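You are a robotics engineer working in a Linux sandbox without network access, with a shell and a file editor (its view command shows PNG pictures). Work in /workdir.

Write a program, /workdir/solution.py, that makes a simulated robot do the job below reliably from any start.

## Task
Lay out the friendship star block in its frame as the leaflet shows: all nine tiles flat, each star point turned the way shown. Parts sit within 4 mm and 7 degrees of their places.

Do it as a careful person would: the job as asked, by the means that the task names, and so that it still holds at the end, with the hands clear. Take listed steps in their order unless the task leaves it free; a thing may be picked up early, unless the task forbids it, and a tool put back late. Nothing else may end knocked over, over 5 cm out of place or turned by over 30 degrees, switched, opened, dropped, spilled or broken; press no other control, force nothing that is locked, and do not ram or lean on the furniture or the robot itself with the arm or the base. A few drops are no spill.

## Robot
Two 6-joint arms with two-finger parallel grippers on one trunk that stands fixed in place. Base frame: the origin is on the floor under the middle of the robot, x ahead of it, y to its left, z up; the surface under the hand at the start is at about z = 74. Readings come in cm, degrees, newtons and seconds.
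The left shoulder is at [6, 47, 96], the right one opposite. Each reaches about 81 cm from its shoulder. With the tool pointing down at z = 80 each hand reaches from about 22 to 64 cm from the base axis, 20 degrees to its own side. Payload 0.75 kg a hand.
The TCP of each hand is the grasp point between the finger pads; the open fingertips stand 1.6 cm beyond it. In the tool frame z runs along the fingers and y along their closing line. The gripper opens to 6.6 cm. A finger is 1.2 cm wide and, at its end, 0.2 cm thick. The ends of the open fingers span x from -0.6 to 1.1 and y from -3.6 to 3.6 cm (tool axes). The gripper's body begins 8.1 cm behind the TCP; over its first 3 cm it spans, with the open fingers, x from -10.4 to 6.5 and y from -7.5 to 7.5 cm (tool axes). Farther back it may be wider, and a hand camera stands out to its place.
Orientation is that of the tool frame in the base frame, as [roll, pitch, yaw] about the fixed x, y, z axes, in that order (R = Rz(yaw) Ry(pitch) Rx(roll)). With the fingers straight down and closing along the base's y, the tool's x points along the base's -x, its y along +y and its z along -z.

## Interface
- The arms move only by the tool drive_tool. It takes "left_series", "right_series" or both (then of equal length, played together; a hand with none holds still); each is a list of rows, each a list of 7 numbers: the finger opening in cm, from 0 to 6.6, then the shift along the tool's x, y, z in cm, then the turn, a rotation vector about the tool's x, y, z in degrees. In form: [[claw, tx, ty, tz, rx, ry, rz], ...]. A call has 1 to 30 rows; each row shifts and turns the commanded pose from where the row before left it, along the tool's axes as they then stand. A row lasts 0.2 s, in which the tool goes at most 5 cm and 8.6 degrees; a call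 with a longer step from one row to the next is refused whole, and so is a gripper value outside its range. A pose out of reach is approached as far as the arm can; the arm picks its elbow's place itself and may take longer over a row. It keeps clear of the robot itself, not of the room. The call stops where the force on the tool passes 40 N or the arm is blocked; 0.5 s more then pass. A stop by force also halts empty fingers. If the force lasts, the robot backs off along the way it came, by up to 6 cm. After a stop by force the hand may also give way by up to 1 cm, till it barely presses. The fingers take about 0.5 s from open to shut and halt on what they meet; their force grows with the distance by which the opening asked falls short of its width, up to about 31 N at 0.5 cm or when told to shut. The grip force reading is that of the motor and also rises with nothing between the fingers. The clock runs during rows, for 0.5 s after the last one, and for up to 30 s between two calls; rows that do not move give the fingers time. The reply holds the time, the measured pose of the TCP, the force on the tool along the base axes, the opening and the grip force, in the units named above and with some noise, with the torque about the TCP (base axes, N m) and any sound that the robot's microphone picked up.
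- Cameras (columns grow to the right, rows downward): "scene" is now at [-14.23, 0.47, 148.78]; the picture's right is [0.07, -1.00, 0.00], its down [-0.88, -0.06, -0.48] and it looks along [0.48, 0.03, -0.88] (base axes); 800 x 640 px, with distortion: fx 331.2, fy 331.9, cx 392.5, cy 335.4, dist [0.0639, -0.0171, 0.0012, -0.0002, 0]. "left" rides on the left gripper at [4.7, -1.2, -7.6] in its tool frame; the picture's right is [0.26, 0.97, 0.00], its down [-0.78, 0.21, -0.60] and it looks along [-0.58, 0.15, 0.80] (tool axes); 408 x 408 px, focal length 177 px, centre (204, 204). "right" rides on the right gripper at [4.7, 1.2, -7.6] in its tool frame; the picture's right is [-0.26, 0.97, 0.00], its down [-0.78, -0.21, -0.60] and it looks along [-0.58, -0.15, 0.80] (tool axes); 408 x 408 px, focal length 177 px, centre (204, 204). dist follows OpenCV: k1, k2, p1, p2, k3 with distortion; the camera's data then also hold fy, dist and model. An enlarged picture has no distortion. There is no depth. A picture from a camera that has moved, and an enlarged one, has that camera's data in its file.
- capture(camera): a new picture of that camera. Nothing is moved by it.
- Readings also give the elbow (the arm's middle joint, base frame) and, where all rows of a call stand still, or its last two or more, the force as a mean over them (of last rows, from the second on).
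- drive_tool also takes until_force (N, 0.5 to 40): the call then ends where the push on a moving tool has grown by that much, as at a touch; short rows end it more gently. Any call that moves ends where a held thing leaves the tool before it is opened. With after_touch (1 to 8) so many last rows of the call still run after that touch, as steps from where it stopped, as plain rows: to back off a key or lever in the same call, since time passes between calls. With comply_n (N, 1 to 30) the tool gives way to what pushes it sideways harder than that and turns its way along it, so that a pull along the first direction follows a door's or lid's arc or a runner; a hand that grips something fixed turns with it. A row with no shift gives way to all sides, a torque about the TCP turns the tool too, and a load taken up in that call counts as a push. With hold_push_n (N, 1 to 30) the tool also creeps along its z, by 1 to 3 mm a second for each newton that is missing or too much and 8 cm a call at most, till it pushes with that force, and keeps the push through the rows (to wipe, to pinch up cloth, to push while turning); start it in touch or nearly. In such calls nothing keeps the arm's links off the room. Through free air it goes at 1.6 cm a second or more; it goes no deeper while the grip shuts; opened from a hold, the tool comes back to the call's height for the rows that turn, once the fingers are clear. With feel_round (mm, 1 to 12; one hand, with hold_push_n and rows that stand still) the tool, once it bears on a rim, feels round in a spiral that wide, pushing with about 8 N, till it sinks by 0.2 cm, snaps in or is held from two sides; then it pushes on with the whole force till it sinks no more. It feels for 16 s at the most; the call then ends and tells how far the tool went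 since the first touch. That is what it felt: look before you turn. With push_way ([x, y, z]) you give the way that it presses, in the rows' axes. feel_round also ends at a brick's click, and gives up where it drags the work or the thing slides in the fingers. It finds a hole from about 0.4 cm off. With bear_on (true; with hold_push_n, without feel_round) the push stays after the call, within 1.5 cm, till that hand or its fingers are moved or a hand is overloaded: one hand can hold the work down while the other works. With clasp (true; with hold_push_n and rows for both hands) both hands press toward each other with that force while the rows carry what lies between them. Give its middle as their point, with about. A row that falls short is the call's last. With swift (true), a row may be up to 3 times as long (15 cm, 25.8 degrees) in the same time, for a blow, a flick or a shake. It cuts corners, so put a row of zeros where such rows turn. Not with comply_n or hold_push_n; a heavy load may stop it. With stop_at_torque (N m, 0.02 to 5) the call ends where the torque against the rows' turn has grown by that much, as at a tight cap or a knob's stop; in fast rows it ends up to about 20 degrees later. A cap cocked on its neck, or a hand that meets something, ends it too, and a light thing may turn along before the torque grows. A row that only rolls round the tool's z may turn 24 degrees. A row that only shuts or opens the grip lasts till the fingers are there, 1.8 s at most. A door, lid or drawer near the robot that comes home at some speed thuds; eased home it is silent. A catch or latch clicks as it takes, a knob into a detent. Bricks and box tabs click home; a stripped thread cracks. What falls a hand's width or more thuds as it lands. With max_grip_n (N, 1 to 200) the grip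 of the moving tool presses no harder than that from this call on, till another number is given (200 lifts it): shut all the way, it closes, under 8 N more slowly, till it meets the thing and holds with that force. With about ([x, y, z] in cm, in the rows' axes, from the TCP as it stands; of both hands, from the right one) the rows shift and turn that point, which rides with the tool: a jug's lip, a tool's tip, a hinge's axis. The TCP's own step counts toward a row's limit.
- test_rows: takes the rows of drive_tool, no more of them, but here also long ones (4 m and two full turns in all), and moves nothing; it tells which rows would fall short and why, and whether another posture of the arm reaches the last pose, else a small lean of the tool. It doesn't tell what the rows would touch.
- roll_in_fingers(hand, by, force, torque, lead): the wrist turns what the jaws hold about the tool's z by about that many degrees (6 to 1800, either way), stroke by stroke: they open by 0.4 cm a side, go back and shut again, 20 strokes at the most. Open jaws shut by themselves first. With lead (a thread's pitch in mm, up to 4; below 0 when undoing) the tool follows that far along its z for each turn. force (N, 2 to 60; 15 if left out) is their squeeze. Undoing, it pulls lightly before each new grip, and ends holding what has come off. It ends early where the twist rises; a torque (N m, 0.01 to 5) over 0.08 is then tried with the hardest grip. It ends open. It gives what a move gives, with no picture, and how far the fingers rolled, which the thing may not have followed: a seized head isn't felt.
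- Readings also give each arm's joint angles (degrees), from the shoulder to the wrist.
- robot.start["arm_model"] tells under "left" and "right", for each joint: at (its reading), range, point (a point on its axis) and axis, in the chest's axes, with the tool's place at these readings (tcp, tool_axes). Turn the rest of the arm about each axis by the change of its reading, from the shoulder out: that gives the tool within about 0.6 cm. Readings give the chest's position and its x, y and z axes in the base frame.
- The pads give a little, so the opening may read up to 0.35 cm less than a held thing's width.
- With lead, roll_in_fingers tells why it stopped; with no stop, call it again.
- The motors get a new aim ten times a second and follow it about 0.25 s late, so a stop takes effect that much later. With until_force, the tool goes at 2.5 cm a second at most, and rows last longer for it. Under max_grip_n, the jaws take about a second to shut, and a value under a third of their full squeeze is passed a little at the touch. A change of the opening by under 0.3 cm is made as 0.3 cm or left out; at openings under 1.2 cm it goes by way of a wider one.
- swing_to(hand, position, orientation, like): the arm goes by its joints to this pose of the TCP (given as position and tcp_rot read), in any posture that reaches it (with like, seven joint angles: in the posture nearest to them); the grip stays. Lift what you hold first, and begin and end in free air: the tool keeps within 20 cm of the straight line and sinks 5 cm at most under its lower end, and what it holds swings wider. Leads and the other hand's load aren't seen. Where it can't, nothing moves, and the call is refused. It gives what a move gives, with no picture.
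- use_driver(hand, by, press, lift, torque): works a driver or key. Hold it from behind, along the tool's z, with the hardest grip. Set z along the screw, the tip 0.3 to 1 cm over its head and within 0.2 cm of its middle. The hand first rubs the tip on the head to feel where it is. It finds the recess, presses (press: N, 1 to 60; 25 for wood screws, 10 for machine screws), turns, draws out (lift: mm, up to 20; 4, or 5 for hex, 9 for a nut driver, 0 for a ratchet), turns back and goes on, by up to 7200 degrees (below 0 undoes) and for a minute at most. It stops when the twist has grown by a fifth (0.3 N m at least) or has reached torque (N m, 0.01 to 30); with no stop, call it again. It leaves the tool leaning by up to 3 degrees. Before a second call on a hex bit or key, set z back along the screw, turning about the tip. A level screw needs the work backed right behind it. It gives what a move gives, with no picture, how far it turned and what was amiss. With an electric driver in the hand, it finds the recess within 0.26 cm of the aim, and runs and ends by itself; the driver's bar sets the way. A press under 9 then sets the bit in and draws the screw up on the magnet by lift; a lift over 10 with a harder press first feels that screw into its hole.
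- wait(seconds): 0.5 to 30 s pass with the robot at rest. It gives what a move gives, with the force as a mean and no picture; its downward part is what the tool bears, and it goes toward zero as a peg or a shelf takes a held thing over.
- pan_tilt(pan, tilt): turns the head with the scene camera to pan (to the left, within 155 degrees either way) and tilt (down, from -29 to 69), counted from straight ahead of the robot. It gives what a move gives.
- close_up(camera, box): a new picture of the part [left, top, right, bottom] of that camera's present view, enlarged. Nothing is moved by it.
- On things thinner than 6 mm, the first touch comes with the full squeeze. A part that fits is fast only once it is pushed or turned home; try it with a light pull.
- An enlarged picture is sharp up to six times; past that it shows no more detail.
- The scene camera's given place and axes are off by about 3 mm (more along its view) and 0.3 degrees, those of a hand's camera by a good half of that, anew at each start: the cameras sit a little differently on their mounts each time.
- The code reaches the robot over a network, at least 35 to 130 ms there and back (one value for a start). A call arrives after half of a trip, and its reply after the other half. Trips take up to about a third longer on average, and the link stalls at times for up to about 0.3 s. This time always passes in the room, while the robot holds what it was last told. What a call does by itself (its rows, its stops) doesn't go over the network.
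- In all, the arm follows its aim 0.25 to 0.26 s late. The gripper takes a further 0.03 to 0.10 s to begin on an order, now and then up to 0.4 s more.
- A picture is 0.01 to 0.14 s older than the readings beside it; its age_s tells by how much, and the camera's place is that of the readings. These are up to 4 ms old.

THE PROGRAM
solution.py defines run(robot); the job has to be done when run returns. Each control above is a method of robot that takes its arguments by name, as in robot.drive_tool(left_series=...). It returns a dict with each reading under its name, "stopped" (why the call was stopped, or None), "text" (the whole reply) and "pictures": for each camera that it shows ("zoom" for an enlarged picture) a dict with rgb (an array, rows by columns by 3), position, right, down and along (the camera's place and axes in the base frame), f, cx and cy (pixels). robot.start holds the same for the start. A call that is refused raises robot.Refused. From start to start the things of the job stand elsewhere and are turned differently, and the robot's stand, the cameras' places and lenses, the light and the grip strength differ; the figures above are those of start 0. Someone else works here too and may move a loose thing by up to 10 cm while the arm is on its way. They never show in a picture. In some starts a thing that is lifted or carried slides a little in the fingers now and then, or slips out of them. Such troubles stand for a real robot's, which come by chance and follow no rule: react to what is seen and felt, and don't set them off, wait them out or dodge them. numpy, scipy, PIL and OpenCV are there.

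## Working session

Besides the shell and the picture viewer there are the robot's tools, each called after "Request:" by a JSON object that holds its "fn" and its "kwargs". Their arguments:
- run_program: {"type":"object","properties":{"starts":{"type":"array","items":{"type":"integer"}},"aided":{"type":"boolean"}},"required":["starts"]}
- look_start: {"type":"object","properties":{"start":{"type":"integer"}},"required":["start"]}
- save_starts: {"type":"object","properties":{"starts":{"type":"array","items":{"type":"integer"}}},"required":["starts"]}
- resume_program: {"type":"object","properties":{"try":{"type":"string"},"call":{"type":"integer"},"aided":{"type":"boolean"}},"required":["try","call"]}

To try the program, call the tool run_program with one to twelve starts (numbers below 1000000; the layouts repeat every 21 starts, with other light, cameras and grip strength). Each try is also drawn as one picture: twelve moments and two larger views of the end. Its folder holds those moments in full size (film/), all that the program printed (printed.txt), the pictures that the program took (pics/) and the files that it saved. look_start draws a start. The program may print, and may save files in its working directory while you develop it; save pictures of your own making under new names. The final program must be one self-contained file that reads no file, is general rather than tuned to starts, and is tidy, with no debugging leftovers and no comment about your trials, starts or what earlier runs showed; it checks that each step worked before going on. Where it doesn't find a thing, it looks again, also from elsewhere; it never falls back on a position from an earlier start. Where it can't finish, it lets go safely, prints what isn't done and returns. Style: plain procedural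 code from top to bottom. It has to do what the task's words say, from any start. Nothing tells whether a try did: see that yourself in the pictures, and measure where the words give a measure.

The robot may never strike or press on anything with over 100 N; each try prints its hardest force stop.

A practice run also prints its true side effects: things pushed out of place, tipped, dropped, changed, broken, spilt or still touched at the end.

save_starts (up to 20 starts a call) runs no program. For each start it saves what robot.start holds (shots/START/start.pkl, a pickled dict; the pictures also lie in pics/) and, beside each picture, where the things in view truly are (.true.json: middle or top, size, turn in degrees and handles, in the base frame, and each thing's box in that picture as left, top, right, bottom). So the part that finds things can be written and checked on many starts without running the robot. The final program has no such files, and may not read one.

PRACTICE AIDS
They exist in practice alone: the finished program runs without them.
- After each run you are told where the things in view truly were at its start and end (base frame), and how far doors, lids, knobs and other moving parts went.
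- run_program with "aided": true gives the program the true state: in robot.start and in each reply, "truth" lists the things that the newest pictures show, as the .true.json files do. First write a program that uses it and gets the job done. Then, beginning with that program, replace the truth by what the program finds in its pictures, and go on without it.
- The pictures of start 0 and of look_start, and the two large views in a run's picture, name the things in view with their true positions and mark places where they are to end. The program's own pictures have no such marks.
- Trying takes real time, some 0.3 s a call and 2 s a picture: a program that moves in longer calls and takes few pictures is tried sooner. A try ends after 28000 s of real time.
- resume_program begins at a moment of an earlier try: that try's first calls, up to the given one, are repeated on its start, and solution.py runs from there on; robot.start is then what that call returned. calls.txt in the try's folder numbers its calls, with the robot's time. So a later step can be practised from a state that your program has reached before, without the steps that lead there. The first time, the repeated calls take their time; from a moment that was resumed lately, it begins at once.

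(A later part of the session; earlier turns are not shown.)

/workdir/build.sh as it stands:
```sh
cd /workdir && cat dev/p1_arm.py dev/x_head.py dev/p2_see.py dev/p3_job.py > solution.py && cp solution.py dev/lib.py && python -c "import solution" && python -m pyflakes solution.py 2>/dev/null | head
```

View /workdir/runs/026_start4011/film.png

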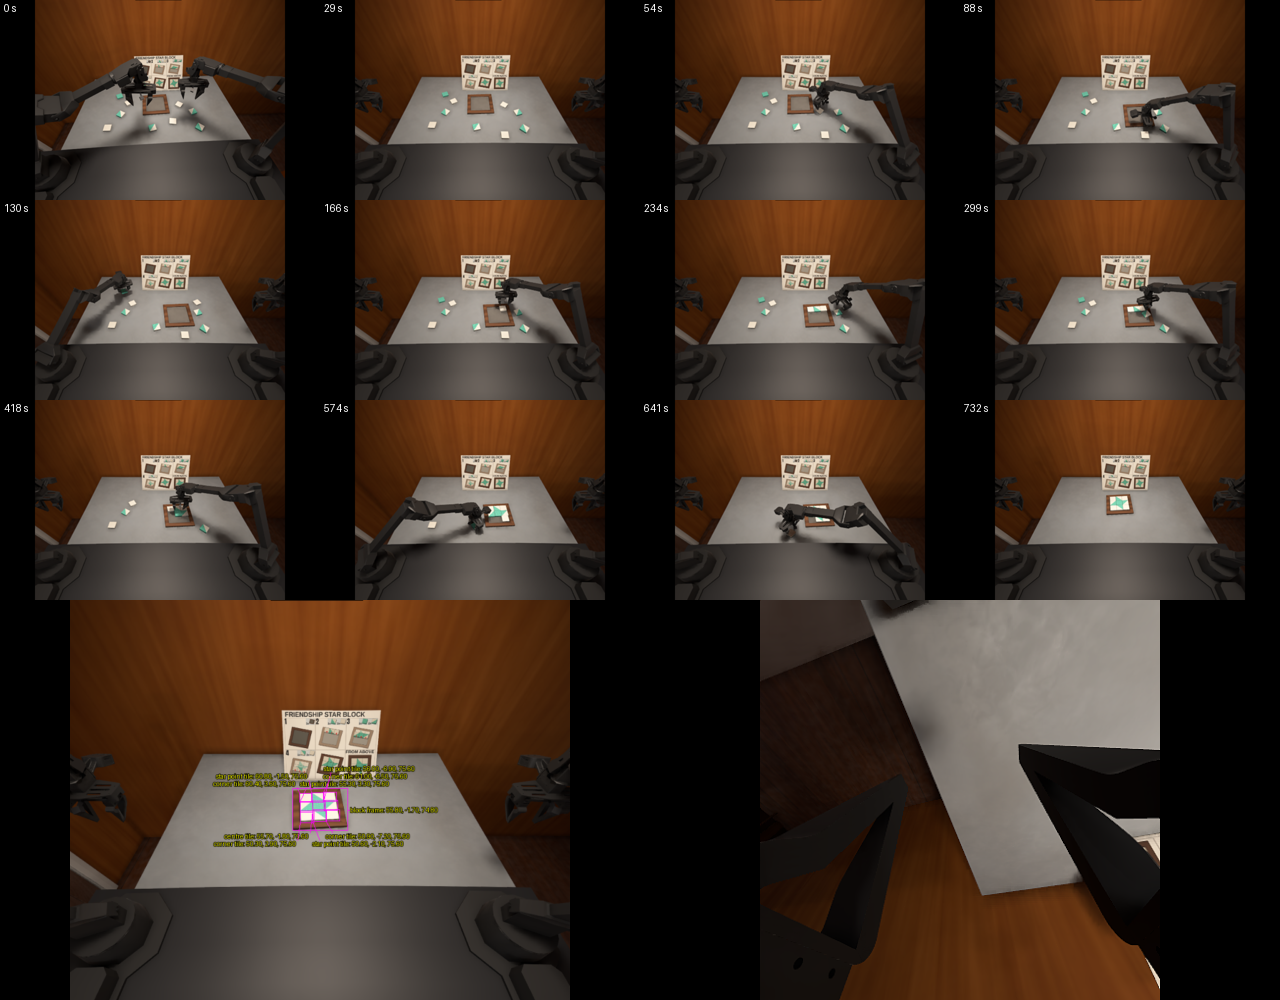

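Request:
{"fn": "run_program", "kwargs": {"starts": [4012,4013,4014,4015,4016,4017,4018,4019,4020,5001,5007,5012]}}

```text
start 4012: the program ran to its end; ended at 647 s after 436 calls; force stops 0; side effects: none; picture: runs/027_start4012/film.png
truly, at the start (base frame, cm): block frame middle [45.8, -5.2, 74.8], turned 78.0 degrees; corner tile middle [65.2, 10.9, 74.8], turned -113.0 degrees; star point tile middle [46.1, -28.6, 74.8], turned 47.0 degrees; corner tile middle [41.3, -37.5, 74.8], turned 74.0 degrees; star point tile middle [70.5, 23.9, 74.8], turned -18.0 degrees; centre tile middle [62.6, -14.3, 74.8], turned 88.0 degrees; star point tile middle [58.0, -29.3, 74.8], turned -106.0 degrees; corner tile middle [60.3, -37.0, 74.8], turned -99.0 degrees; star point tile middle [61.3, 23.1, 74.8], turned 89.0 degrees; corner tile middle [39.3, 28.0, 74.8], turned 97.0 degrees
truly, at the end (base frame, cm): block frame middle [43.3, -4.8, 74.8], turned 79.0 degrees; corner tile middle [37.4, -8.9, 75.6], turned 79.0 degrees; star point tile middle [42.4, -9.9, 75.6], turned 169.0 degrees; corner tile middle [49.3, -0.9, 75.6], turned 79.0 degrees; star point tile middle [38.4, -3.9, 75.6], turned 79.0 degrees; centre tile middle [43.4, -4.9, 75.6], turned 79.0 degrees; star point tile middle [48.3, -5.9, 75.6], turned -101.0 degrees; corner tile middle [47.3, -10.9, 75.6], turned -101.0 degrees; star point tile middle [44.3, 0.1, 75.6], turned -11.0 degrees; corner tile middle [39.1, 1.1, 75.6], turned -11.0 degrees
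Trouble: the fingers missed the point
Trouble: the hand does not come down where it should
Trouble: a move was stopped: stopped in row 4 (right hand): the held thing left the tool; the commanded pose is now the measured one
Trouble: a move was stopped: stopped in row 9 (right hand): the held thing left the tool; the commanded pose is now the measured one
The block is laid: all nine tiles lie flat in the frame as the leaflet shows.

start 4013: the program ran to its end; ended at 588 s after 389 calls; force stops 0; side effects: none; picture: runs/027_start4013/film.png
truly, at the start (base frame, cm): block frame middle [46.9, -9.8, 74.8], turned 95.0 degrees; corner tile middle [53.9, 31.2, 74.8], turned 13.0 degrees; star point tile middle [64.1, -11.1, 74.8], turned 154.0 degrees; corner tile middle [60.7, -30.6, 74.8], turned -145.0 degrees; star point tile middle [64.0, 16.4, 74.8], turned 47.0 degrees; centre tile middle [54.8, 7.7, 74.8], turned -82.0 degrees; star point tile middle [48.1, -29.1, 74.8], turned 93.0 degrees; corner tile middle [44.8, -41.6, 74.8], turned 26.0 degrees; star point tile middle [34.9, 18.3, 74.8], turned 14.0 degrees; corner tile middle [44.0, 32.3, 74.8], turned -70.0 degrees
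truly, at the end (base frame, cm): block frame middle [47.1, -9.4, 74.8], turned 95.0 degrees; corner tile middle [41.5, -4.9, 75.6], turned -85.0 degrees; star point tile middle [52.2, -9.1, 75.6], turned -85.0 degrees; corner tile middle [52.6, -14.2, 75.6], turned -175.0 degrees; star point tile middle [42.1, -10.0, 75.6], turned 95.0 degrees; centre tile middle [47.1, -9.6, 75.6], turned -175.0 degrees; star point tile middle [47.5, -14.6, 75.6], turned -175.0 degrees; corner tile middle [51.7, -4.0, 75.6], turned 6.0 degrees; star point tile middle [46.6, -4.5, 75.6], turned 6.0 degrees; corner tile middle [42.5, -15.0, 75.6], turned -175.0 degrees
Trouble: the corner is not where it was seen
The block is laid: all nine tiles lie flat in the frame as the leaflet shows.

start 4014: the program ran to its end; ended at 613 s after 411 calls; force stops 0; side effects: none; picture: runs/027_start4014/film.png
truly, at the start (base frame, cm): block frame middle [47.8, -4.5, 74.8], turned -89.0 degrees; corner tile middle [49.0, 14.6, 74.8], turned 80.0 degrees; star point tile middle [37.3, -25.0, 74.8], turned -168.0 degrees; corner tile middle [34.3, -36.0, 74.8], turned -66.0 degrees; star point tile middle [55.5, 23.1, 74.8], turned -4.0 degrees; centre tile middle [28.7, 25.3, 74.8], turned 99.0 degrees; star point tile middle [52.9, -34.0, 74.8], turned -1.0 degrees; corner tile middle [60.7, -28.0, 74.8], turned 48.0 degrees; star point tile middle [39.4, 21.6, 74.8], turned 0.0 degrees; corner tile middle [65.1, 27.9, 74.8], turned -19.0 degrees
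truly, at the end (base frame, cm): block frame middle [47.6, -4.0, 74.8], turned -89.0 degrees; corner tile middle [42.7, -9.4, 75.6], turned 1.0 degrees; star point tile middle [47.8, -9.2, 75.6], turned -179.0 degrees; corner tile middle [52.6, 1.1, 75.6], turned -88.0 degrees; star point tile middle [42.6, -4.3, 75.6], turned 91.0 degrees; centre tile middle [47.7, -4.2, 75.6], turned 1.0 degrees; star point tile middle [52.8, -4.0, 75.6], turned -89.0 degrees; corner tile middle [52.9, -9.1, 75.6], turned 1.0 degrees; star point tile middle [47.5, 0.9, 75.6], turned 2.0 degrees; corner tile middle [42.4, 0.8, 75.6], turned -89.0 degrees
Trouble: a move was stopped: stopped in row 7 (right hand): the held thing left the tool; the commanded pose is now the measured one
Trouble: a move was stopped: stopped in row 25 (right hand): the held thing left the tool; the commanded pose is now the measured one
The block is laid: all nine tiles lie flat in the frame as the leaflet shows.

start 4015: the program ran to its end; ended at 563 s after 370 calls; force stops 0; side effects: none; picture: runs/027_start4015/film.png
truly, at the start (base frame, cm): block frame middle [55.8, -2.2, 74.8], turned 177.0 degrees; corner tile middle [48.6, 14.9, 74.8], turned 169.0 degrees; star point tile middle [37.8, -24.5, 74.8], turned -165.0 degrees; corner tile middle [54.5, -22.0, 74.8], turned -176.0 degrees; star point tile middle [57.9, 27.4, 74.8], turned 99.0 degrees; centre tile middle [60.9, 15.6, 74.8], turned 97.0 degrees; star point tile middle [60.3, -43.3, 74.8], turned 123.0 degrees; corner tile middle [55.4, -31.5, 74.8], turned -121.0 degrees; star point tile middle [36.9, 27.3, 74.8], turned -167.0 degrees; corner tile middle [44.9, 26.1, 74.8], turned 5.0 degrees
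truly, at the end (base frame, cm): block frame middle [54.9, -1.2, 74.8], turned -180.0 degrees; corner tile middle [49.8, -6.4, 75.6], turned 90.0 degrees; star point tile middle [54.9, -6.4, 75.6], turned -180.0 degrees; corner tile middle [59.9, 3.8, 75.6], turned -179.0 degrees; star point tile middle [49.8, -1.3, 75.6], turned 90.0 degrees; centre tile middle [54.9, -1.3, 75.6], turned 0.0 degrees; star point tile middle [60.0, -1.3, 75.6], turned -90.0 degrees; corner tile middle [60.0, -6.3, 75.6], turned -180.0 degrees; star point tile middle [54.7, 3.8, 75.6], turned 1.0 degrees; corner tile middle [49.6, 3.8, 75.6], turned -90.0 degrees
The block is laid: all nine tiles lie flat in the frame as the leaflet shows.

start 4016: the program ran to its end; ended at 541 s after 369 calls; force stops 0; side effects: none; picture: runs/027_start4016/film.png
truly, at the start (base frame, cm): block frame middle [56.0, 1.1, 74.8], turned -97.0 degrees; corner tile middle [57.0, 33.3, 74.8], turned 173.0 degrees; star point tile middle [55.2, -17.0, 74.8], turned 159.0 degrees; corner tile middle [58.8, -28.2, 74.8], turned 157.0 degrees; star point tile middle [53.4, 24.1, 74.8], turned 128.0 degrees; centre tile middle [39.4, 25.7, 74.8], turned -113.0 degrees; star point tile middle [44.6, -25.4, 74.8], turned 96.0 degrees; corner tile middle [68.1, -22.3, 74.8], turned 1.0 degrees; star point tile middle [68.7, 30.6, 74.8], turned -20.0 degrees; corner tile middle [35.8, 37.6, 74.8], turned 144.0 degrees
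truly, at the end (base frame, cm): block frame middle [55.2, -1.1, 74.8], turned -101.0 degrees; corner tile middle [61.1, 3.1, 75.6], turned 169.0 degrees; star point tile middle [54.2, -5.9, 75.6], turned 169.0 degrees; corner tile middle [51.1, 5.0, 75.6], turned -101.0 degrees; star point tile middle [56.1, 4.1, 75.6], turned -11.0 degrees; centre tile middle [55.1, -0.9, 75.6], turned -101.0 degrees; star point tile middle [50.2, 0.0, 75.6], turned 79.0 degrees; corner tile middle [49.2, -4.9, 75.6], turned 79.0 degrees; star point tile middle [60.1, -1.9, 75.6], turned -101.0 degrees; corner tile middle [59.1, -6.9, 75.6], turned 169.0 degrees
The block is laid: all nine tiles lie flat in the frame as the leaflet shows.

start 4017: the program ran to its end; ended at 609 s after 389 calls; force stops 0; side effects: none; picture: runs/027_start4017/film.png
truly, at the start (base frame, cm): block frame middle [59.3, -6.3, 74.8], turned 89.0 degrees; corner tile middle [67.1, 26.8, 74.8], turned 132.0 degrees; star point tile middle [36.6, 1.9, 74.8], turned -29.0 degrees; corner tile middle [39.2, -12.9, 74.8], turned 117.0 degrees; star point tile middle [58.6, 12.7, 74.8], turned 15.0 degrees; centre tile middle [39.5, 13.1, 74.8], turned 116.0 degrees; star point tile middle [41.7, -23.7, 74.8], turned 13.0 degrees; corner tile middle [50.5, -41.4, 74.8], turned -141.0 degrees; star point tile middle [39.5, 22.4, 74.8], turned -77.0 degrees; corner tile middle [53.7, 23.6, 74.8], turned -22.0 degrees
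truly, at the end (base frame, cm): block frame middle [59.0, -4.2, 74.8], turned 93.0 degrees; corner tile middle [53.6, 0.5, 75.6], turned 3.0 degrees; star point tile middle [64.0, -4.1, 75.6], turned -87.0 degrees; corner tile middle [64.2, -9.2, 75.6], turned 93.0 degrees; star point tile middle [58.7, 0.8, 75.6], turned 3.0 degrees; centre tile middle [58.9, -4.3, 75.6], turned 3.0 degrees; star point tile middle [59.1, -9.4, 75.6], turned -177.0 degrees; corner tile middle [63.8, 1.0, 75.6], turned -177.0 degrees; star point tile middle [53.8, -4.5, 75.6], turned 93.0 degrees; corner tile middle [54.1, -9.6, 75.6], turned -87.0 degrees
The block is laid: all nine tiles lie flat in the frame as the leaflet shows.

start 4018: the program ran to its end; ended at 586 s after 389 calls; force stops 0; side effects: none; picture: runs/027_start4018/film.png
truly, at the start (base frame, cm): block frame middle [35.7, -7.1, 74.8], turned 89.0 degrees; corner tile middle [30.7, 22.3, 74.8], turned -119.0 degrees; star point tile middle [63.1, 6.5, 74.8], turned 130.0 degrees; corner tile middle [72.2, -34.4, 74.8], turned 95.0 degrees; star point tile middle [52.7, -17.8, 74.8], turned 43.0 degrees; centre tile middle [61.9, -11.0, 74.8], turned 121.0 degrees; star point tile middle [31.2, -25.8, 74.8], turned -103.0 degrees; corner tile middle [53.5, -27.3, 74.8], turned -142.0 degrees; star point tile middle [45.3, 24.6, 74.8], turned -147.0 degrees; corner tile middle [54.5, 10.3, 74.8], turned -110.0 degrees
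truly, at the end (base frame, cm): block frame middle [36.8, -7.4, 74.8], turned 91.0 degrees; corner tile middle [31.9, -12.7, 75.6], turned -179.0 degrees; star point tile middle [31.8, -7.6, 75.6], turned 91.0 degrees; corner tile middle [42.1, -12.5, 75.6], turned 91.0 degrees; star point tile middle [42.0, -7.4, 75.6], turned -89.0 degrees; centre tile middle [36.9, -7.5, 75.6], turned 91.0 degrees; star point tile middle [37.0, -12.6, 75.6], turned -179.0 degrees; corner tile middle [41.9, -2.4, 75.6], turned -179.0 degrees; star point tile middle [36.8, -2.4, 75.6], turned 1.0 degrees; corner tile middle [31.7, -2.5, 75.6], turned -179.0 degrees
Trouble: the hand does not come down where it should
The block is laid: all nine tiles lie flat in the frame as the leaflet shows.

start 4019: the program ran to its end; ended at 534 s after 383 calls; force stops 0; side effects: none; picture: runs/027_start4019/film.png
truly, at the start (base frame, cm): block frame middle [40.9, -6.8, 74.8], turned -12.0 degrees; corner tile middle [62.7, 24.7, 74.8], turned 117.0 degrees; star point tile middle [66.3, -39.5, 74.8], turned -89.0 degrees; corner tile middle [55.5, -34.4, 74.8], turned 167.0 degrees; star point tile middle [27.1, 9.8, 74.8], turned 89.0 degrees; centre tile middle [42.2, 12.4, 74.8], turned -91.0 degrees; star point tile middle [27.0, -29.7, 74.8], turned 103.0 degrees; corner tile middle [58.5, -23.0, 74.8], turned 80.0 degrees; star point tile middle [49.1, 23.0, 74.8], turned 12.0 degrees; corner tile middle [59.9, 9.6, 74.8], turned -26.0 degrees
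truly, at the end (base frame, cm): block frame middle [41.4, -6.8, 74.8], turned -8.0 degrees; corner tile middle [36.9, -1.2, 75.6], turned -8.0 degrees; star point tile middle [46.5, -7.6, 75.6], turned -98.0 degrees; corner tile middle [47.1, -2.6, 75.6], turned 173.0 degrees; star point tile middle [42.0, -1.9, 75.6], turned -7.0 degrees; centre tile middle [41.5, -7.0, 75.6], turned 172.0 degrees; star point tile middle [40.8, -12.0, 75.6], turned 172.0 degrees; corner tile middle [45.9, -12.7, 75.6], turned 82.0 degrees; star point tile middle [36.4, -6.3, 75.6], turned 82.0 degrees; corner tile middle [35.8, -11.3, 75.6], turned -98.0 degrees
The block is laid: all nine tiles lie flat in the frame as the leaflet shows.

start 4020: the program ran to its end; ended at 675 s after 442 calls; force stops 0; side effects: none; picture: runs/027_start4020/film.png
truly, at the start (base frame, cm): block frame middle [43.3, -1.6, 74.8], turned -178.0 degrees; corner tile middle [53.1, 25.2, 74.8], turned 78.0 degrees; star point tile middle [33.1, -20.8, 74.8], turned -157.0 degrees; corner tile middle [67.1, -29.1, 74.8], turned 180.0 degrees; star point tile middle [70.5, 23.0, 74.8], turned -56.0 degrees; centre tile middle [60.1, 10.3, 74.8], turned -109.0 degrees; star point tile middle [44.2, -34.3, 74.8], turned 91.0 degrees; corner tile middle [58.2, -18.7, 74.8], turned -152.0 degrees; star point tile middle [36.6, 19.1, 74.8], turned -109.0 degrees; corner tile middle [61.7, -1.0, 74.8], turned -139.0 degrees
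truly, at the end (base frame, cm): block frame middle [43.2, -1.4, 74.8], turned -174.0 degrees; corner tile middle [37.6, 3.0, 75.6], turned 6.0 degrees; star point tile middle [43.8, -6.6, 75.6], turned -174.0 degrees; corner tile middle [48.9, -6.1, 75.6], turned -174.0 degrees; star point tile middle [38.3, -2.1, 75.6], turned 96.0 degrees; centre tile middle [43.3, -1.6, 75.6], turned -174.0 degrees; star point tile middle [48.4, -1.0, 75.6], turned -84.0 degrees; corner tile middle [47.8, 4.0, 75.6], turned -174.0 degrees; star point tile middle [42.7, 3.6, 75.6], turned 7.0 degrees; corner tile middle [38.8, -7.1, 75.6], turned -174.0 degrees
Trouble: the fingers missed the centre
The block is laid: all nine tiles lie flat in the frame as the leaflet shows.

start 5001: the program ran to its end; ended at 522 s after 357 calls; force stops 0; side effects: none; picture: runs/027_start5001/film.png
truly, at the start (base frame, cm): block frame middle [47.8, -4.5, 74.8], turned -89.0 degrees; corner tile middle [49.0, 14.6, 74.8], turned 80.0 degrees; star point tile middle [37.3, -25.0, 74.8], turned -168.0 degrees; corner tile middle [34.3, -36.0, 74.8], turned -66.0 degrees; star point tile middle [55.5, 23.1, 74.8], turned -4.0 degrees; centre tile middle [28.7, 25.3, 74.8], turned 99.0 degrees; star point tile middle [52.9, -34.0, 74.8], turned -1.0 degrees; corner tile middle [60.7, -28.0, 74.8], turned 48.0 degrees; star point tile middle [39.4, 21.6, 74.8], turned 0.0 degrees; corner tile middle [65.1, 27.9, 74.8], turned -19.0 degrees
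truly, at the end (base frame, cm): block frame middle [48.0, -3.7, 74.8], turned -89.0 degrees; corner tile middle [43.0, -9.0, 75.6], turned 1.0 degrees; star point tile middle [48.1, -8.9, 75.6], turned -179.0 degrees; corner tile middle [52.9, 1.4, 75.6], turned -89.0 degrees; star point tile middle [42.9, -3.9, 75.6], turned 91.0 degrees; centre tile middle [48.0, -3.8, 75.6], turned 1.0 degrees; star point tile middle [53.1, -3.7, 75.6], turned -89.0 degrees; corner tile middle [53.2, -8.8, 75.6], turned 1.0 degrees; star point tile middle [47.8, 1.3, 75.6], turned 2.0 degrees; corner tile middle [42.7, 1.2, 75.6], turned -179.0 degrees
Trouble: the corner is not where it was seen
The block is laid: all nine tiles lie flat in the frame as the leaflet shows.

start 5007: the program ran to its end; ended at 521 s after 340 calls; force stops 0; side effects: none; picture: runs/027_start5007/film.png
truly, at the start (base frame, cm): block frame middle [43.3, -1.6, 74.8], turned -178.0 degrees; corner tile middle [53.1, 25.2, 74.8], turned 78.0 degrees; star point tile middle [33.1, -20.8, 74.8], turned -157.0 degrees; corner tile middle [67.1, -29.1, 74.8], turned 180.0 degrees; star point tile middle [70.5, 23.0, 74.8], turned -56.0 degrees; centre tile middle [60.1, 10.4, 74.8], turned -108.0 degrees; star point tile middle [44.2, -34.3, 74.8], turned 91.0 degrees; corner tile middle [58.2, -18.6, 74.8], turned -152.0 degrees; star point tile middle [36.5, 19.1, 74.8], turned -109.0 degrees; corner tile middle [61.7, -1.0, 74.8], turned -139.0 degrees
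truly, at the end (base frame, cm): block frame middle [40.2, -11.6, 74.8], turned -176.0 degrees; corner tile middle [53.1, 25.2, 74.8], turned 78.0 degrees; star point tile middle [34.0, -30.6, 74.8], turned -171.0 degrees; corner tile middle [60.9, -48.4, 74.8], turned 162.0 degrees; star point tile middle [70.5, 23.0, 74.8], turned -56.0 degrees; centre tile middle [60.1, 10.4, 74.8], turned -108.0 degrees; star point tile middle [44.2, -34.3, 74.8], turned 91.0 degrees; corner tile middle [60.4, -37.3, 74.8], turned -170.0 degrees; star point tile middle [36.5, 19.1, 74.8], turned -109.0 degrees; corner tile middle [56.0, -28.1, 74.8], turned 172.0 degrees
Trouble: the hand does not come down where it should
Trouble: the hand does not come down where it should
Trouble: the hand does not come down where it should
Trouble: the hand does not come down where it should
Trouble: the hand does not come down where it should
Trouble: the hand does not come down where it should
Trouble: the hand does not come down where it should
Trouble: the hand does not come down where it should
Trouble: the hand does not come down where it should
Trouble: the hand does not come down where it should
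Trouble: the hand does not come down where it should
Trouble: the hand does not come down where it should
Trouble: the hand does not come down where it should
Trouble: the hand does not come down where it should
Trouble: the hand does not come down where it should
Trouble: the hand does not come down where it should
Trouble: the hand does not come down where it should
Trouble: the hand does not come down where it should
Trouble: the hand does not come down where it should
Trouble: the hand does not come down where it should
Trouble: the hand does not come down where it should
Not done: 9 of the nine tiles are not in their places.

start 5012: the program ran to its end; ended at 544 s after 369 calls; force stops 0; side effects: none; picture: runs/027_start5012/film.png
truly, at the start (base frame, cm): block frame middle [53.7, -8.7, 74.8], turned 1.0 degrees; corner tile middle [37.9, 12.7, 74.8], turned 8.0 degrees; star point tile middle [32.6, -15.4, 74.8], turned 20.0 degrees; corner tile middle [29.1, -32.0, 74.8], turned -104.0 degrees; star point tile middle [39.0, 29.6, 74.8], turned 11.0 degrees; centre tile middle [47.8, 30.9, 74.8], turned 61.0 degrees; star point tile middle [57.7, -24.9, 74.8], turned -135.0 degrees; corner tile middle [45.8, -37.8, 74.8], turned 115.0 degrees; star point tile middle [60.9, 8.7, 74.8], turned 57.0 degrees; corner tile middle [63.3, 24.3, 74.8], turned -111.0 degrees
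truly, at the end (base frame, cm): block frame middle [53.2, -8.1, 74.8], turned 1.0 degrees; corner tile middle [48.2, -13.4, 75.6], turned -89.0 degrees; star point tile middle [53.2, -13.3, 75.6], turned -179.0 degrees; corner tile middle [58.1, -3.0, 75.6], turned -178.0 degrees; star point tile middle [48.1, -8.3, 75.6], turned 91.0 degrees; centre tile middle [53.2, -8.2, 75.6], turned 1.0 degrees; star point tile middle [58.3, -8.1, 75.6], turned -89.0 degrees; corner tile middle [58.3, -13.2, 75.6], turned 91.0 degrees; star point tile middle [53.0, -3.1, 75.6], turned 2.0 degrees; corner tile middle [47.9, -3.2, 75.6], turned -179.0 degrees
The block is laid: all nine tiles lie flat in the frame as the leaflet shows.
```

View /workdir/runs/027_start5007/film.png

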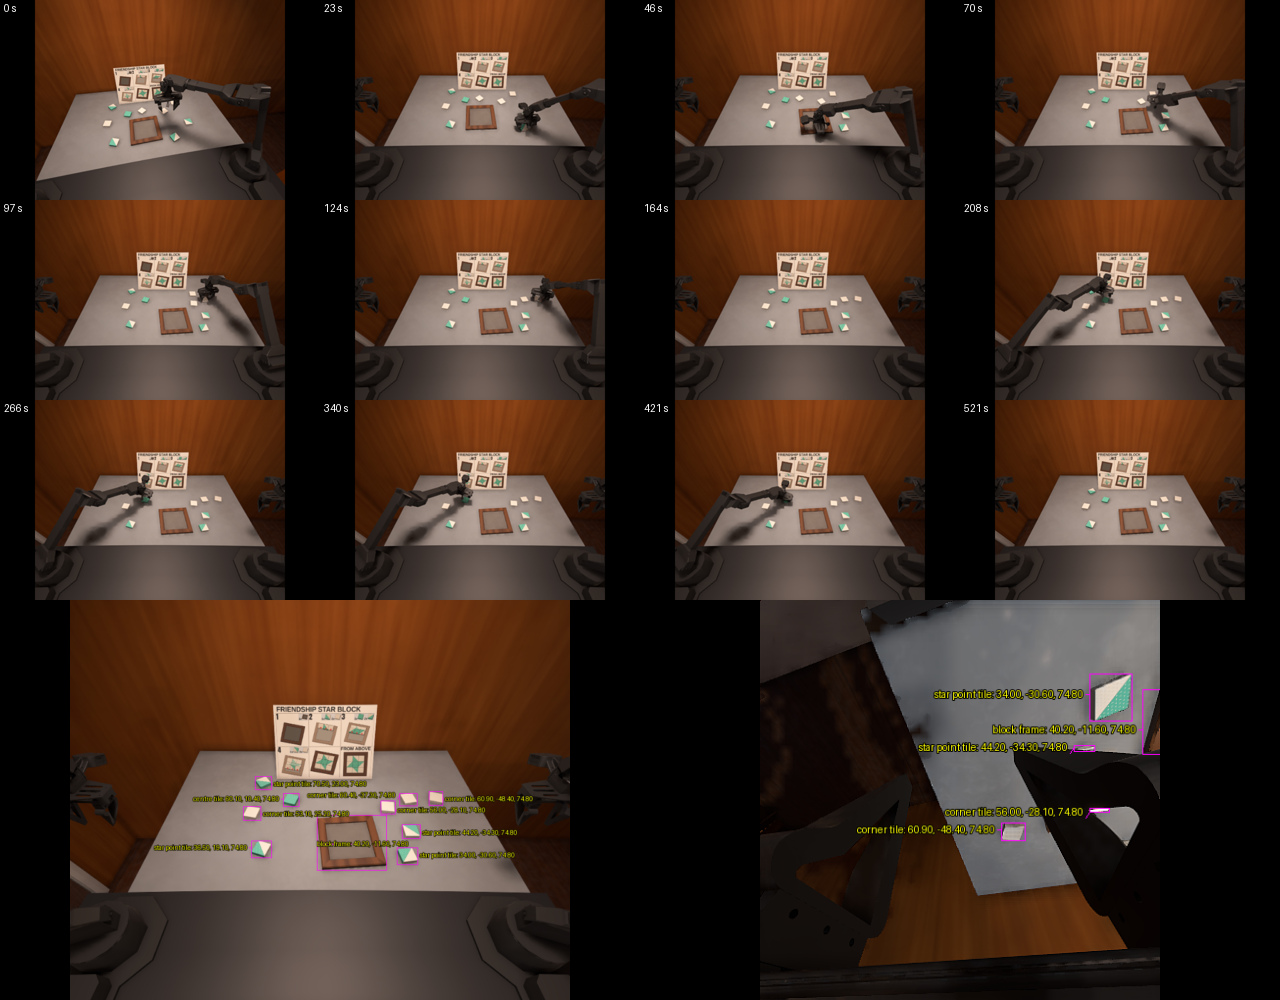

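```bash
cd /workdir && sed -n 95,150p runs/027_start5007/calls.txt | cut -c1-260; ls runs/027_start5007/pics | head -50; cat dev/x_head.py; sh build.sh
```

```text
95 154.1 s drive_tool
96 154.2 s capture
97 155.7 s drive_tool
98 156.7 s drive_tool
99 157.7 s drive_tool
100 158.9 s drive_tool
101 160.6 s drive_tool
102 164.2 s drive_tool
103 165.0 s swing_to
104 165.1 s close_up
105 165.8 s close_up
106 171.8 s drive_tool
107 172.0 s capture
108 173.5 s drive_tool
109 174.6 s drive_tool
110 175.6 s drive_tool
111 176.8 s drive_tool
112 178.4 s drive_tool
113 182.2 s drive_tool
114 183.1 s swing_to
115 183.2 s close_up
116 183.9 s close_up
117 190.0 s drive_tool
118 190.1 s capture
119 191.7 s drive_tool
120 192.7 s drive_tool
121 193.7 s drive_tool
122 194.9 s drive_tool
123 196.5 s drive_tool
124 200.2 s drive_tool
125 201.0 s swing_to
126 201.1 s close_up
127 201.8 s close_up
128 207.9 s drive_tool
129 208.0 s capture
130 209.5 s drive_tool
131 209.6 s capture
132 210.9 s drive_tool
133 211.0 s capture
134 212.1 s drive_tool
135 213.1 s drive_tool
136 214.1 s drive_tool
137 215.3 s drive_tool
138 217.0 s drive_tool
139 220.6 s drive_tool
140 221.4 s swing_to
141 221.5 s close_up
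142 222.3 s close_up
143 228.3 s drive_tool
144 228.4 s capture
145 229.7 s drive_tool
146 229.8 s capture
147 231.2 s drive_tool
148 231.3 s capture
149 232.4 s drive_tool
150 233.4 s drive_tool
000_left.json
000_left.png
000_right.json
000_right.png
000_scene.json
000_scene.png
004_scene.json
004_scene.png
005_zoom.json
005_zoom.png
006_zoom.json
006_zoom.png
007_zoom.json
007_zoom.png
010_right.json
010_right.png
025_zoom.json
025_zoom.png
026_zoom.json
026_zoom.png
030_right.json
030_right.png
043_zoom.json
043_zoom.png
044_zoom.json
044_zoom.png
047_right.json
047_right.png
062_zoom.json
062_zoom.png
063_zoom.json
063_zoom.png
066_right.json
066_right.png
082_zoom.json
082_zoom.png
083_zoom.json
083_zoom.png
086_right.json
086_right.png
101_zoom.json
101_zoom.png
102_zoom.json
102_zoom.png
105_left.json
105_left.png
114_zoom.json
114_zoom.png
115_zoom.json
115_zoom.png
import pickle, builtins, io  # DEV
LOG = []  # DEV
OUT = io.StringIO()  # DEV
np.set_printoptions(precision=2, suppress=True, linewidth=200)  # DEV
def print(*a):  # DEV
    builtins.print(*a, file=OUT)  # DEV
    if str(a[0])[:3] in ('Tro', 'The', 'END', 'Not'): builtins.print(*a)  # DEV
def dev_survey(robot, job):  # DEV
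    f = job['frame']  # DEV
    print('survey', job['shift'][:2], f[0][:2], '%.1f' % yaw_of(f[1]), len(job['tiles']), ' | '.join('%s %s %.2f %.2f y%.1f t%.1f%s' % (str(t['kind'])[:2], t['rest'][0], *local(f, t['pose'][0])[:2], wrap(yaw_of(f[1].T @ t['pose'][1]), 90), t['dbg'][2], ' s%.2f %.2f' % (t['dbg'][0], t['dbg'][1].min()) if t['dbg'][0] < .93 or t['dbg'][1].min() < .7 else '') for t in sorted(job['tiles'], key=lambda t: (-round(local(f, t['pose'][0])[0] / 5), local(f, t['pose'][0])[1])) if t['rest'] != 'table'))  # DEV
    open('log.txt', 'w').write(OUT.getvalue())  # DEV
def dev_end(robot, job):  # DEV
    print('END laid', job['laid'])  # DEV
    open('log.txt', 'w').write(OUT.getvalue())  # DEV
    for e in LOG:  # DEV
        for p in e:  # DEV
            if isinstance(p, dict) and 'rgb' in p and p['rgb'].ndim == 3: p['rgb'] = cv2.imencode('.jpg', p['rgb'], [1, 97, cv2.IMWRITE_JPEG_SAMPLING_FACTOR, cv2.IMWRITE_JPEG_SAMPLING_FACTOR_444])[1]  # DEV
    pickle.dump(LOG, open('log.pkl', 'wb'))  # DEV
DROPS = False  # DEV
DONE = set()  # DEV
def dev_drop(robot, job, arm, slot, slots):  # DEV
    key = tuple(slot['index'])  # DEV
    if not DROPS or key in DONE: return  # DEV
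    DONE.add(key)  # DEV
    rng = np.random.default_rng(int(abs(job['frame'][0][0]) * 1000))  # DEV
    near = [t for t in job['untouched'] if reach(arm, t['pose'][0]) < 54 and (t['rest'] == 'floor' or key[0] == 0)]  # DEV
    if not near: return  # DEV
    p = near[rng.integers(len(near))]['pose'][0] + np.r_[rng.uniform(-3.5, 3.5, 2), 0]  # DEV
    R = compose(tool(arm), arm['held'])[1]  # DEV
    pose = at_height(p, CARRY + 1), spin(rng.uniform(-25, 25)) @ R  # DEV
    if not reachable(arm, holding(arm, pose)): return  # DEV
    carry(robot, arm, [pose])  # DEV
    grip(robot, arm, OPEN)  # DEV
    tr = robot.capture(camera='scene').get('truth')  # DEV
    tr = tr['things'] if isinstance(tr, dict) else tr  # DEV
    t = min([t for t in tr if 'tile' in t['name']], key=lambda t: norm(np.array(t['centre']) - at_height(p, 79)))  # DEV
    print('DROP', key, p, t['centre'], t['yaw'] % 90, t['tilt'], 'shift', job['shift'])  # DEV
    raise Trouble('test drop')  # DEV
RIDES = False  # DEV
TRIED = {}  # DEV
def dev_ride(robot, job, arm, slot, pose, snug, entry):  # DEV
    key = tuple(slot['index'])  # DEV
    if not RIDES or key == (2, 2) or key in TRIED: return  # DEV
    TRIED[key] = 1  # DEV
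    rng = np.random.default_rng(int(abs(job['frame'][0][0]) * 1000))  # DEV
    at = entry - rng.uniform(0, 1.2, 2) * rng.integers(0, 2, 2)  # DEV
    h = rng.uniform(1.8, 5)  # DEV
    if RIDES == 2:  # DEV
        at = snug - np.array([.4 if key[0] < 2 else .1, .4 if key[1] < 2 else .1]); at[1 if key[1] < 2 and (key[0] == 2 or rng.random() < .6) else 0] -= rng.uniform(1.5, 3); h = 1.9  # DEV
    p, R = pose(at, h)  # DEV
    carry(robot, arm, [(p, spin(rng.uniform(-6, 6)) @ R)], 1.5)  # DEV
    grip(robot, arm, OPEN)  # DEV
    print('RIDE', key, at - snug, h)  # DEV
    raise Trouble('test')  # DEV
```

Request:
{"fn": "run_program", "kwargs": {"starts": [5007], "aided": true}}

```text
start 5007: the program ran to its end; ended at 499 s after 327 calls; force stops 0; side effects: none; picture: runs/028_start5007/film.png
truly, at the start (base frame, cm): block frame middle [43.3, -1.6, 74.8], turned -178.0 degrees; corner tile middle [53.1, 25.2, 74.8], turned 78.0 degrees; star point tile middle [33.1, -20.8, 74.8], turned -157.0 degrees; corner tile middle [67.1, -29.1, 74.8], turned 180.0 degrees; star point tile middle [70.5, 23.0, 74.8], turned -56.0 degrees; centre tile middle [60.1, 10.4, 74.8], turned -108.0 degrees; star point tile middle [44.2, -34.3, 74.8], turned 91.0 degrees; corner tile middle [58.2, -18.6, 74.8], turned -152.0 degrees; star point tile middle [36.5, 19.1, 74.8], turned -109.0 degrees; corner tile middle [61.7, -1.0, 74.8], turned -139.0 degrees
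truly, at the end (base frame, cm): block frame middle [40.1, -11.6, 74.8], turned -175.0 degrees; corner tile middle [53.1, 25.2, 74.8], turned 78.0 degrees; star point tile middle [33.8, -30.7, 74.8], turned -171.0 degrees; corner tile middle [59.6, -30.3, 74.8], turned -180.0 degrees; star point tile middle [70.5, 23.0, 74.8], turned -56.0 degrees; centre tile middle [60.1, 10.4, 74.8], turned -108.0 degrees; star point tile middle [44.2, -34.3, 74.8], turned 91.0 degrees; corner tile middle [50.7, -27.3, 74.8], turned -156.0 degrees; star point tile middle [36.5, 19.1, 74.8], turned -109.0 degrees; corner tile middle [27.6, 5.6, 74.8], turned -141.0 degrees
Trouble: the hand does not come down where it should
Trouble: the hand does not come down where it should
Trouble: the hand does not come down where it should
Trouble: the hand does not come down where it should
Trouble: the hand does not come down where it should
Trouble: the hand does not come down where it should
Trouble: the hand does not come down where it should
Trouble: the hand does not come down where it should
Trouble: the hand does not come down where it should
Trouble: the hand does not come down where it should
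Trouble: the hand does not come down where it should
Trouble: the hand does not come down where it should
Trouble: the hand does not come down where it should
Trouble: the hand does not come down where it should
Trouble: the hand does not come down where it should
Trouble: the hand does not come down where it should
Trouble: the hand does not come down where it should
Trouble: the hand does not come down where it should
Trouble: the hand does not come down where it should
Trouble: the hand does not come down where it should
Trouble: the hand does not come down where it should
Not done: 9 of the nine tiles are not in their places.
END laid 0
```

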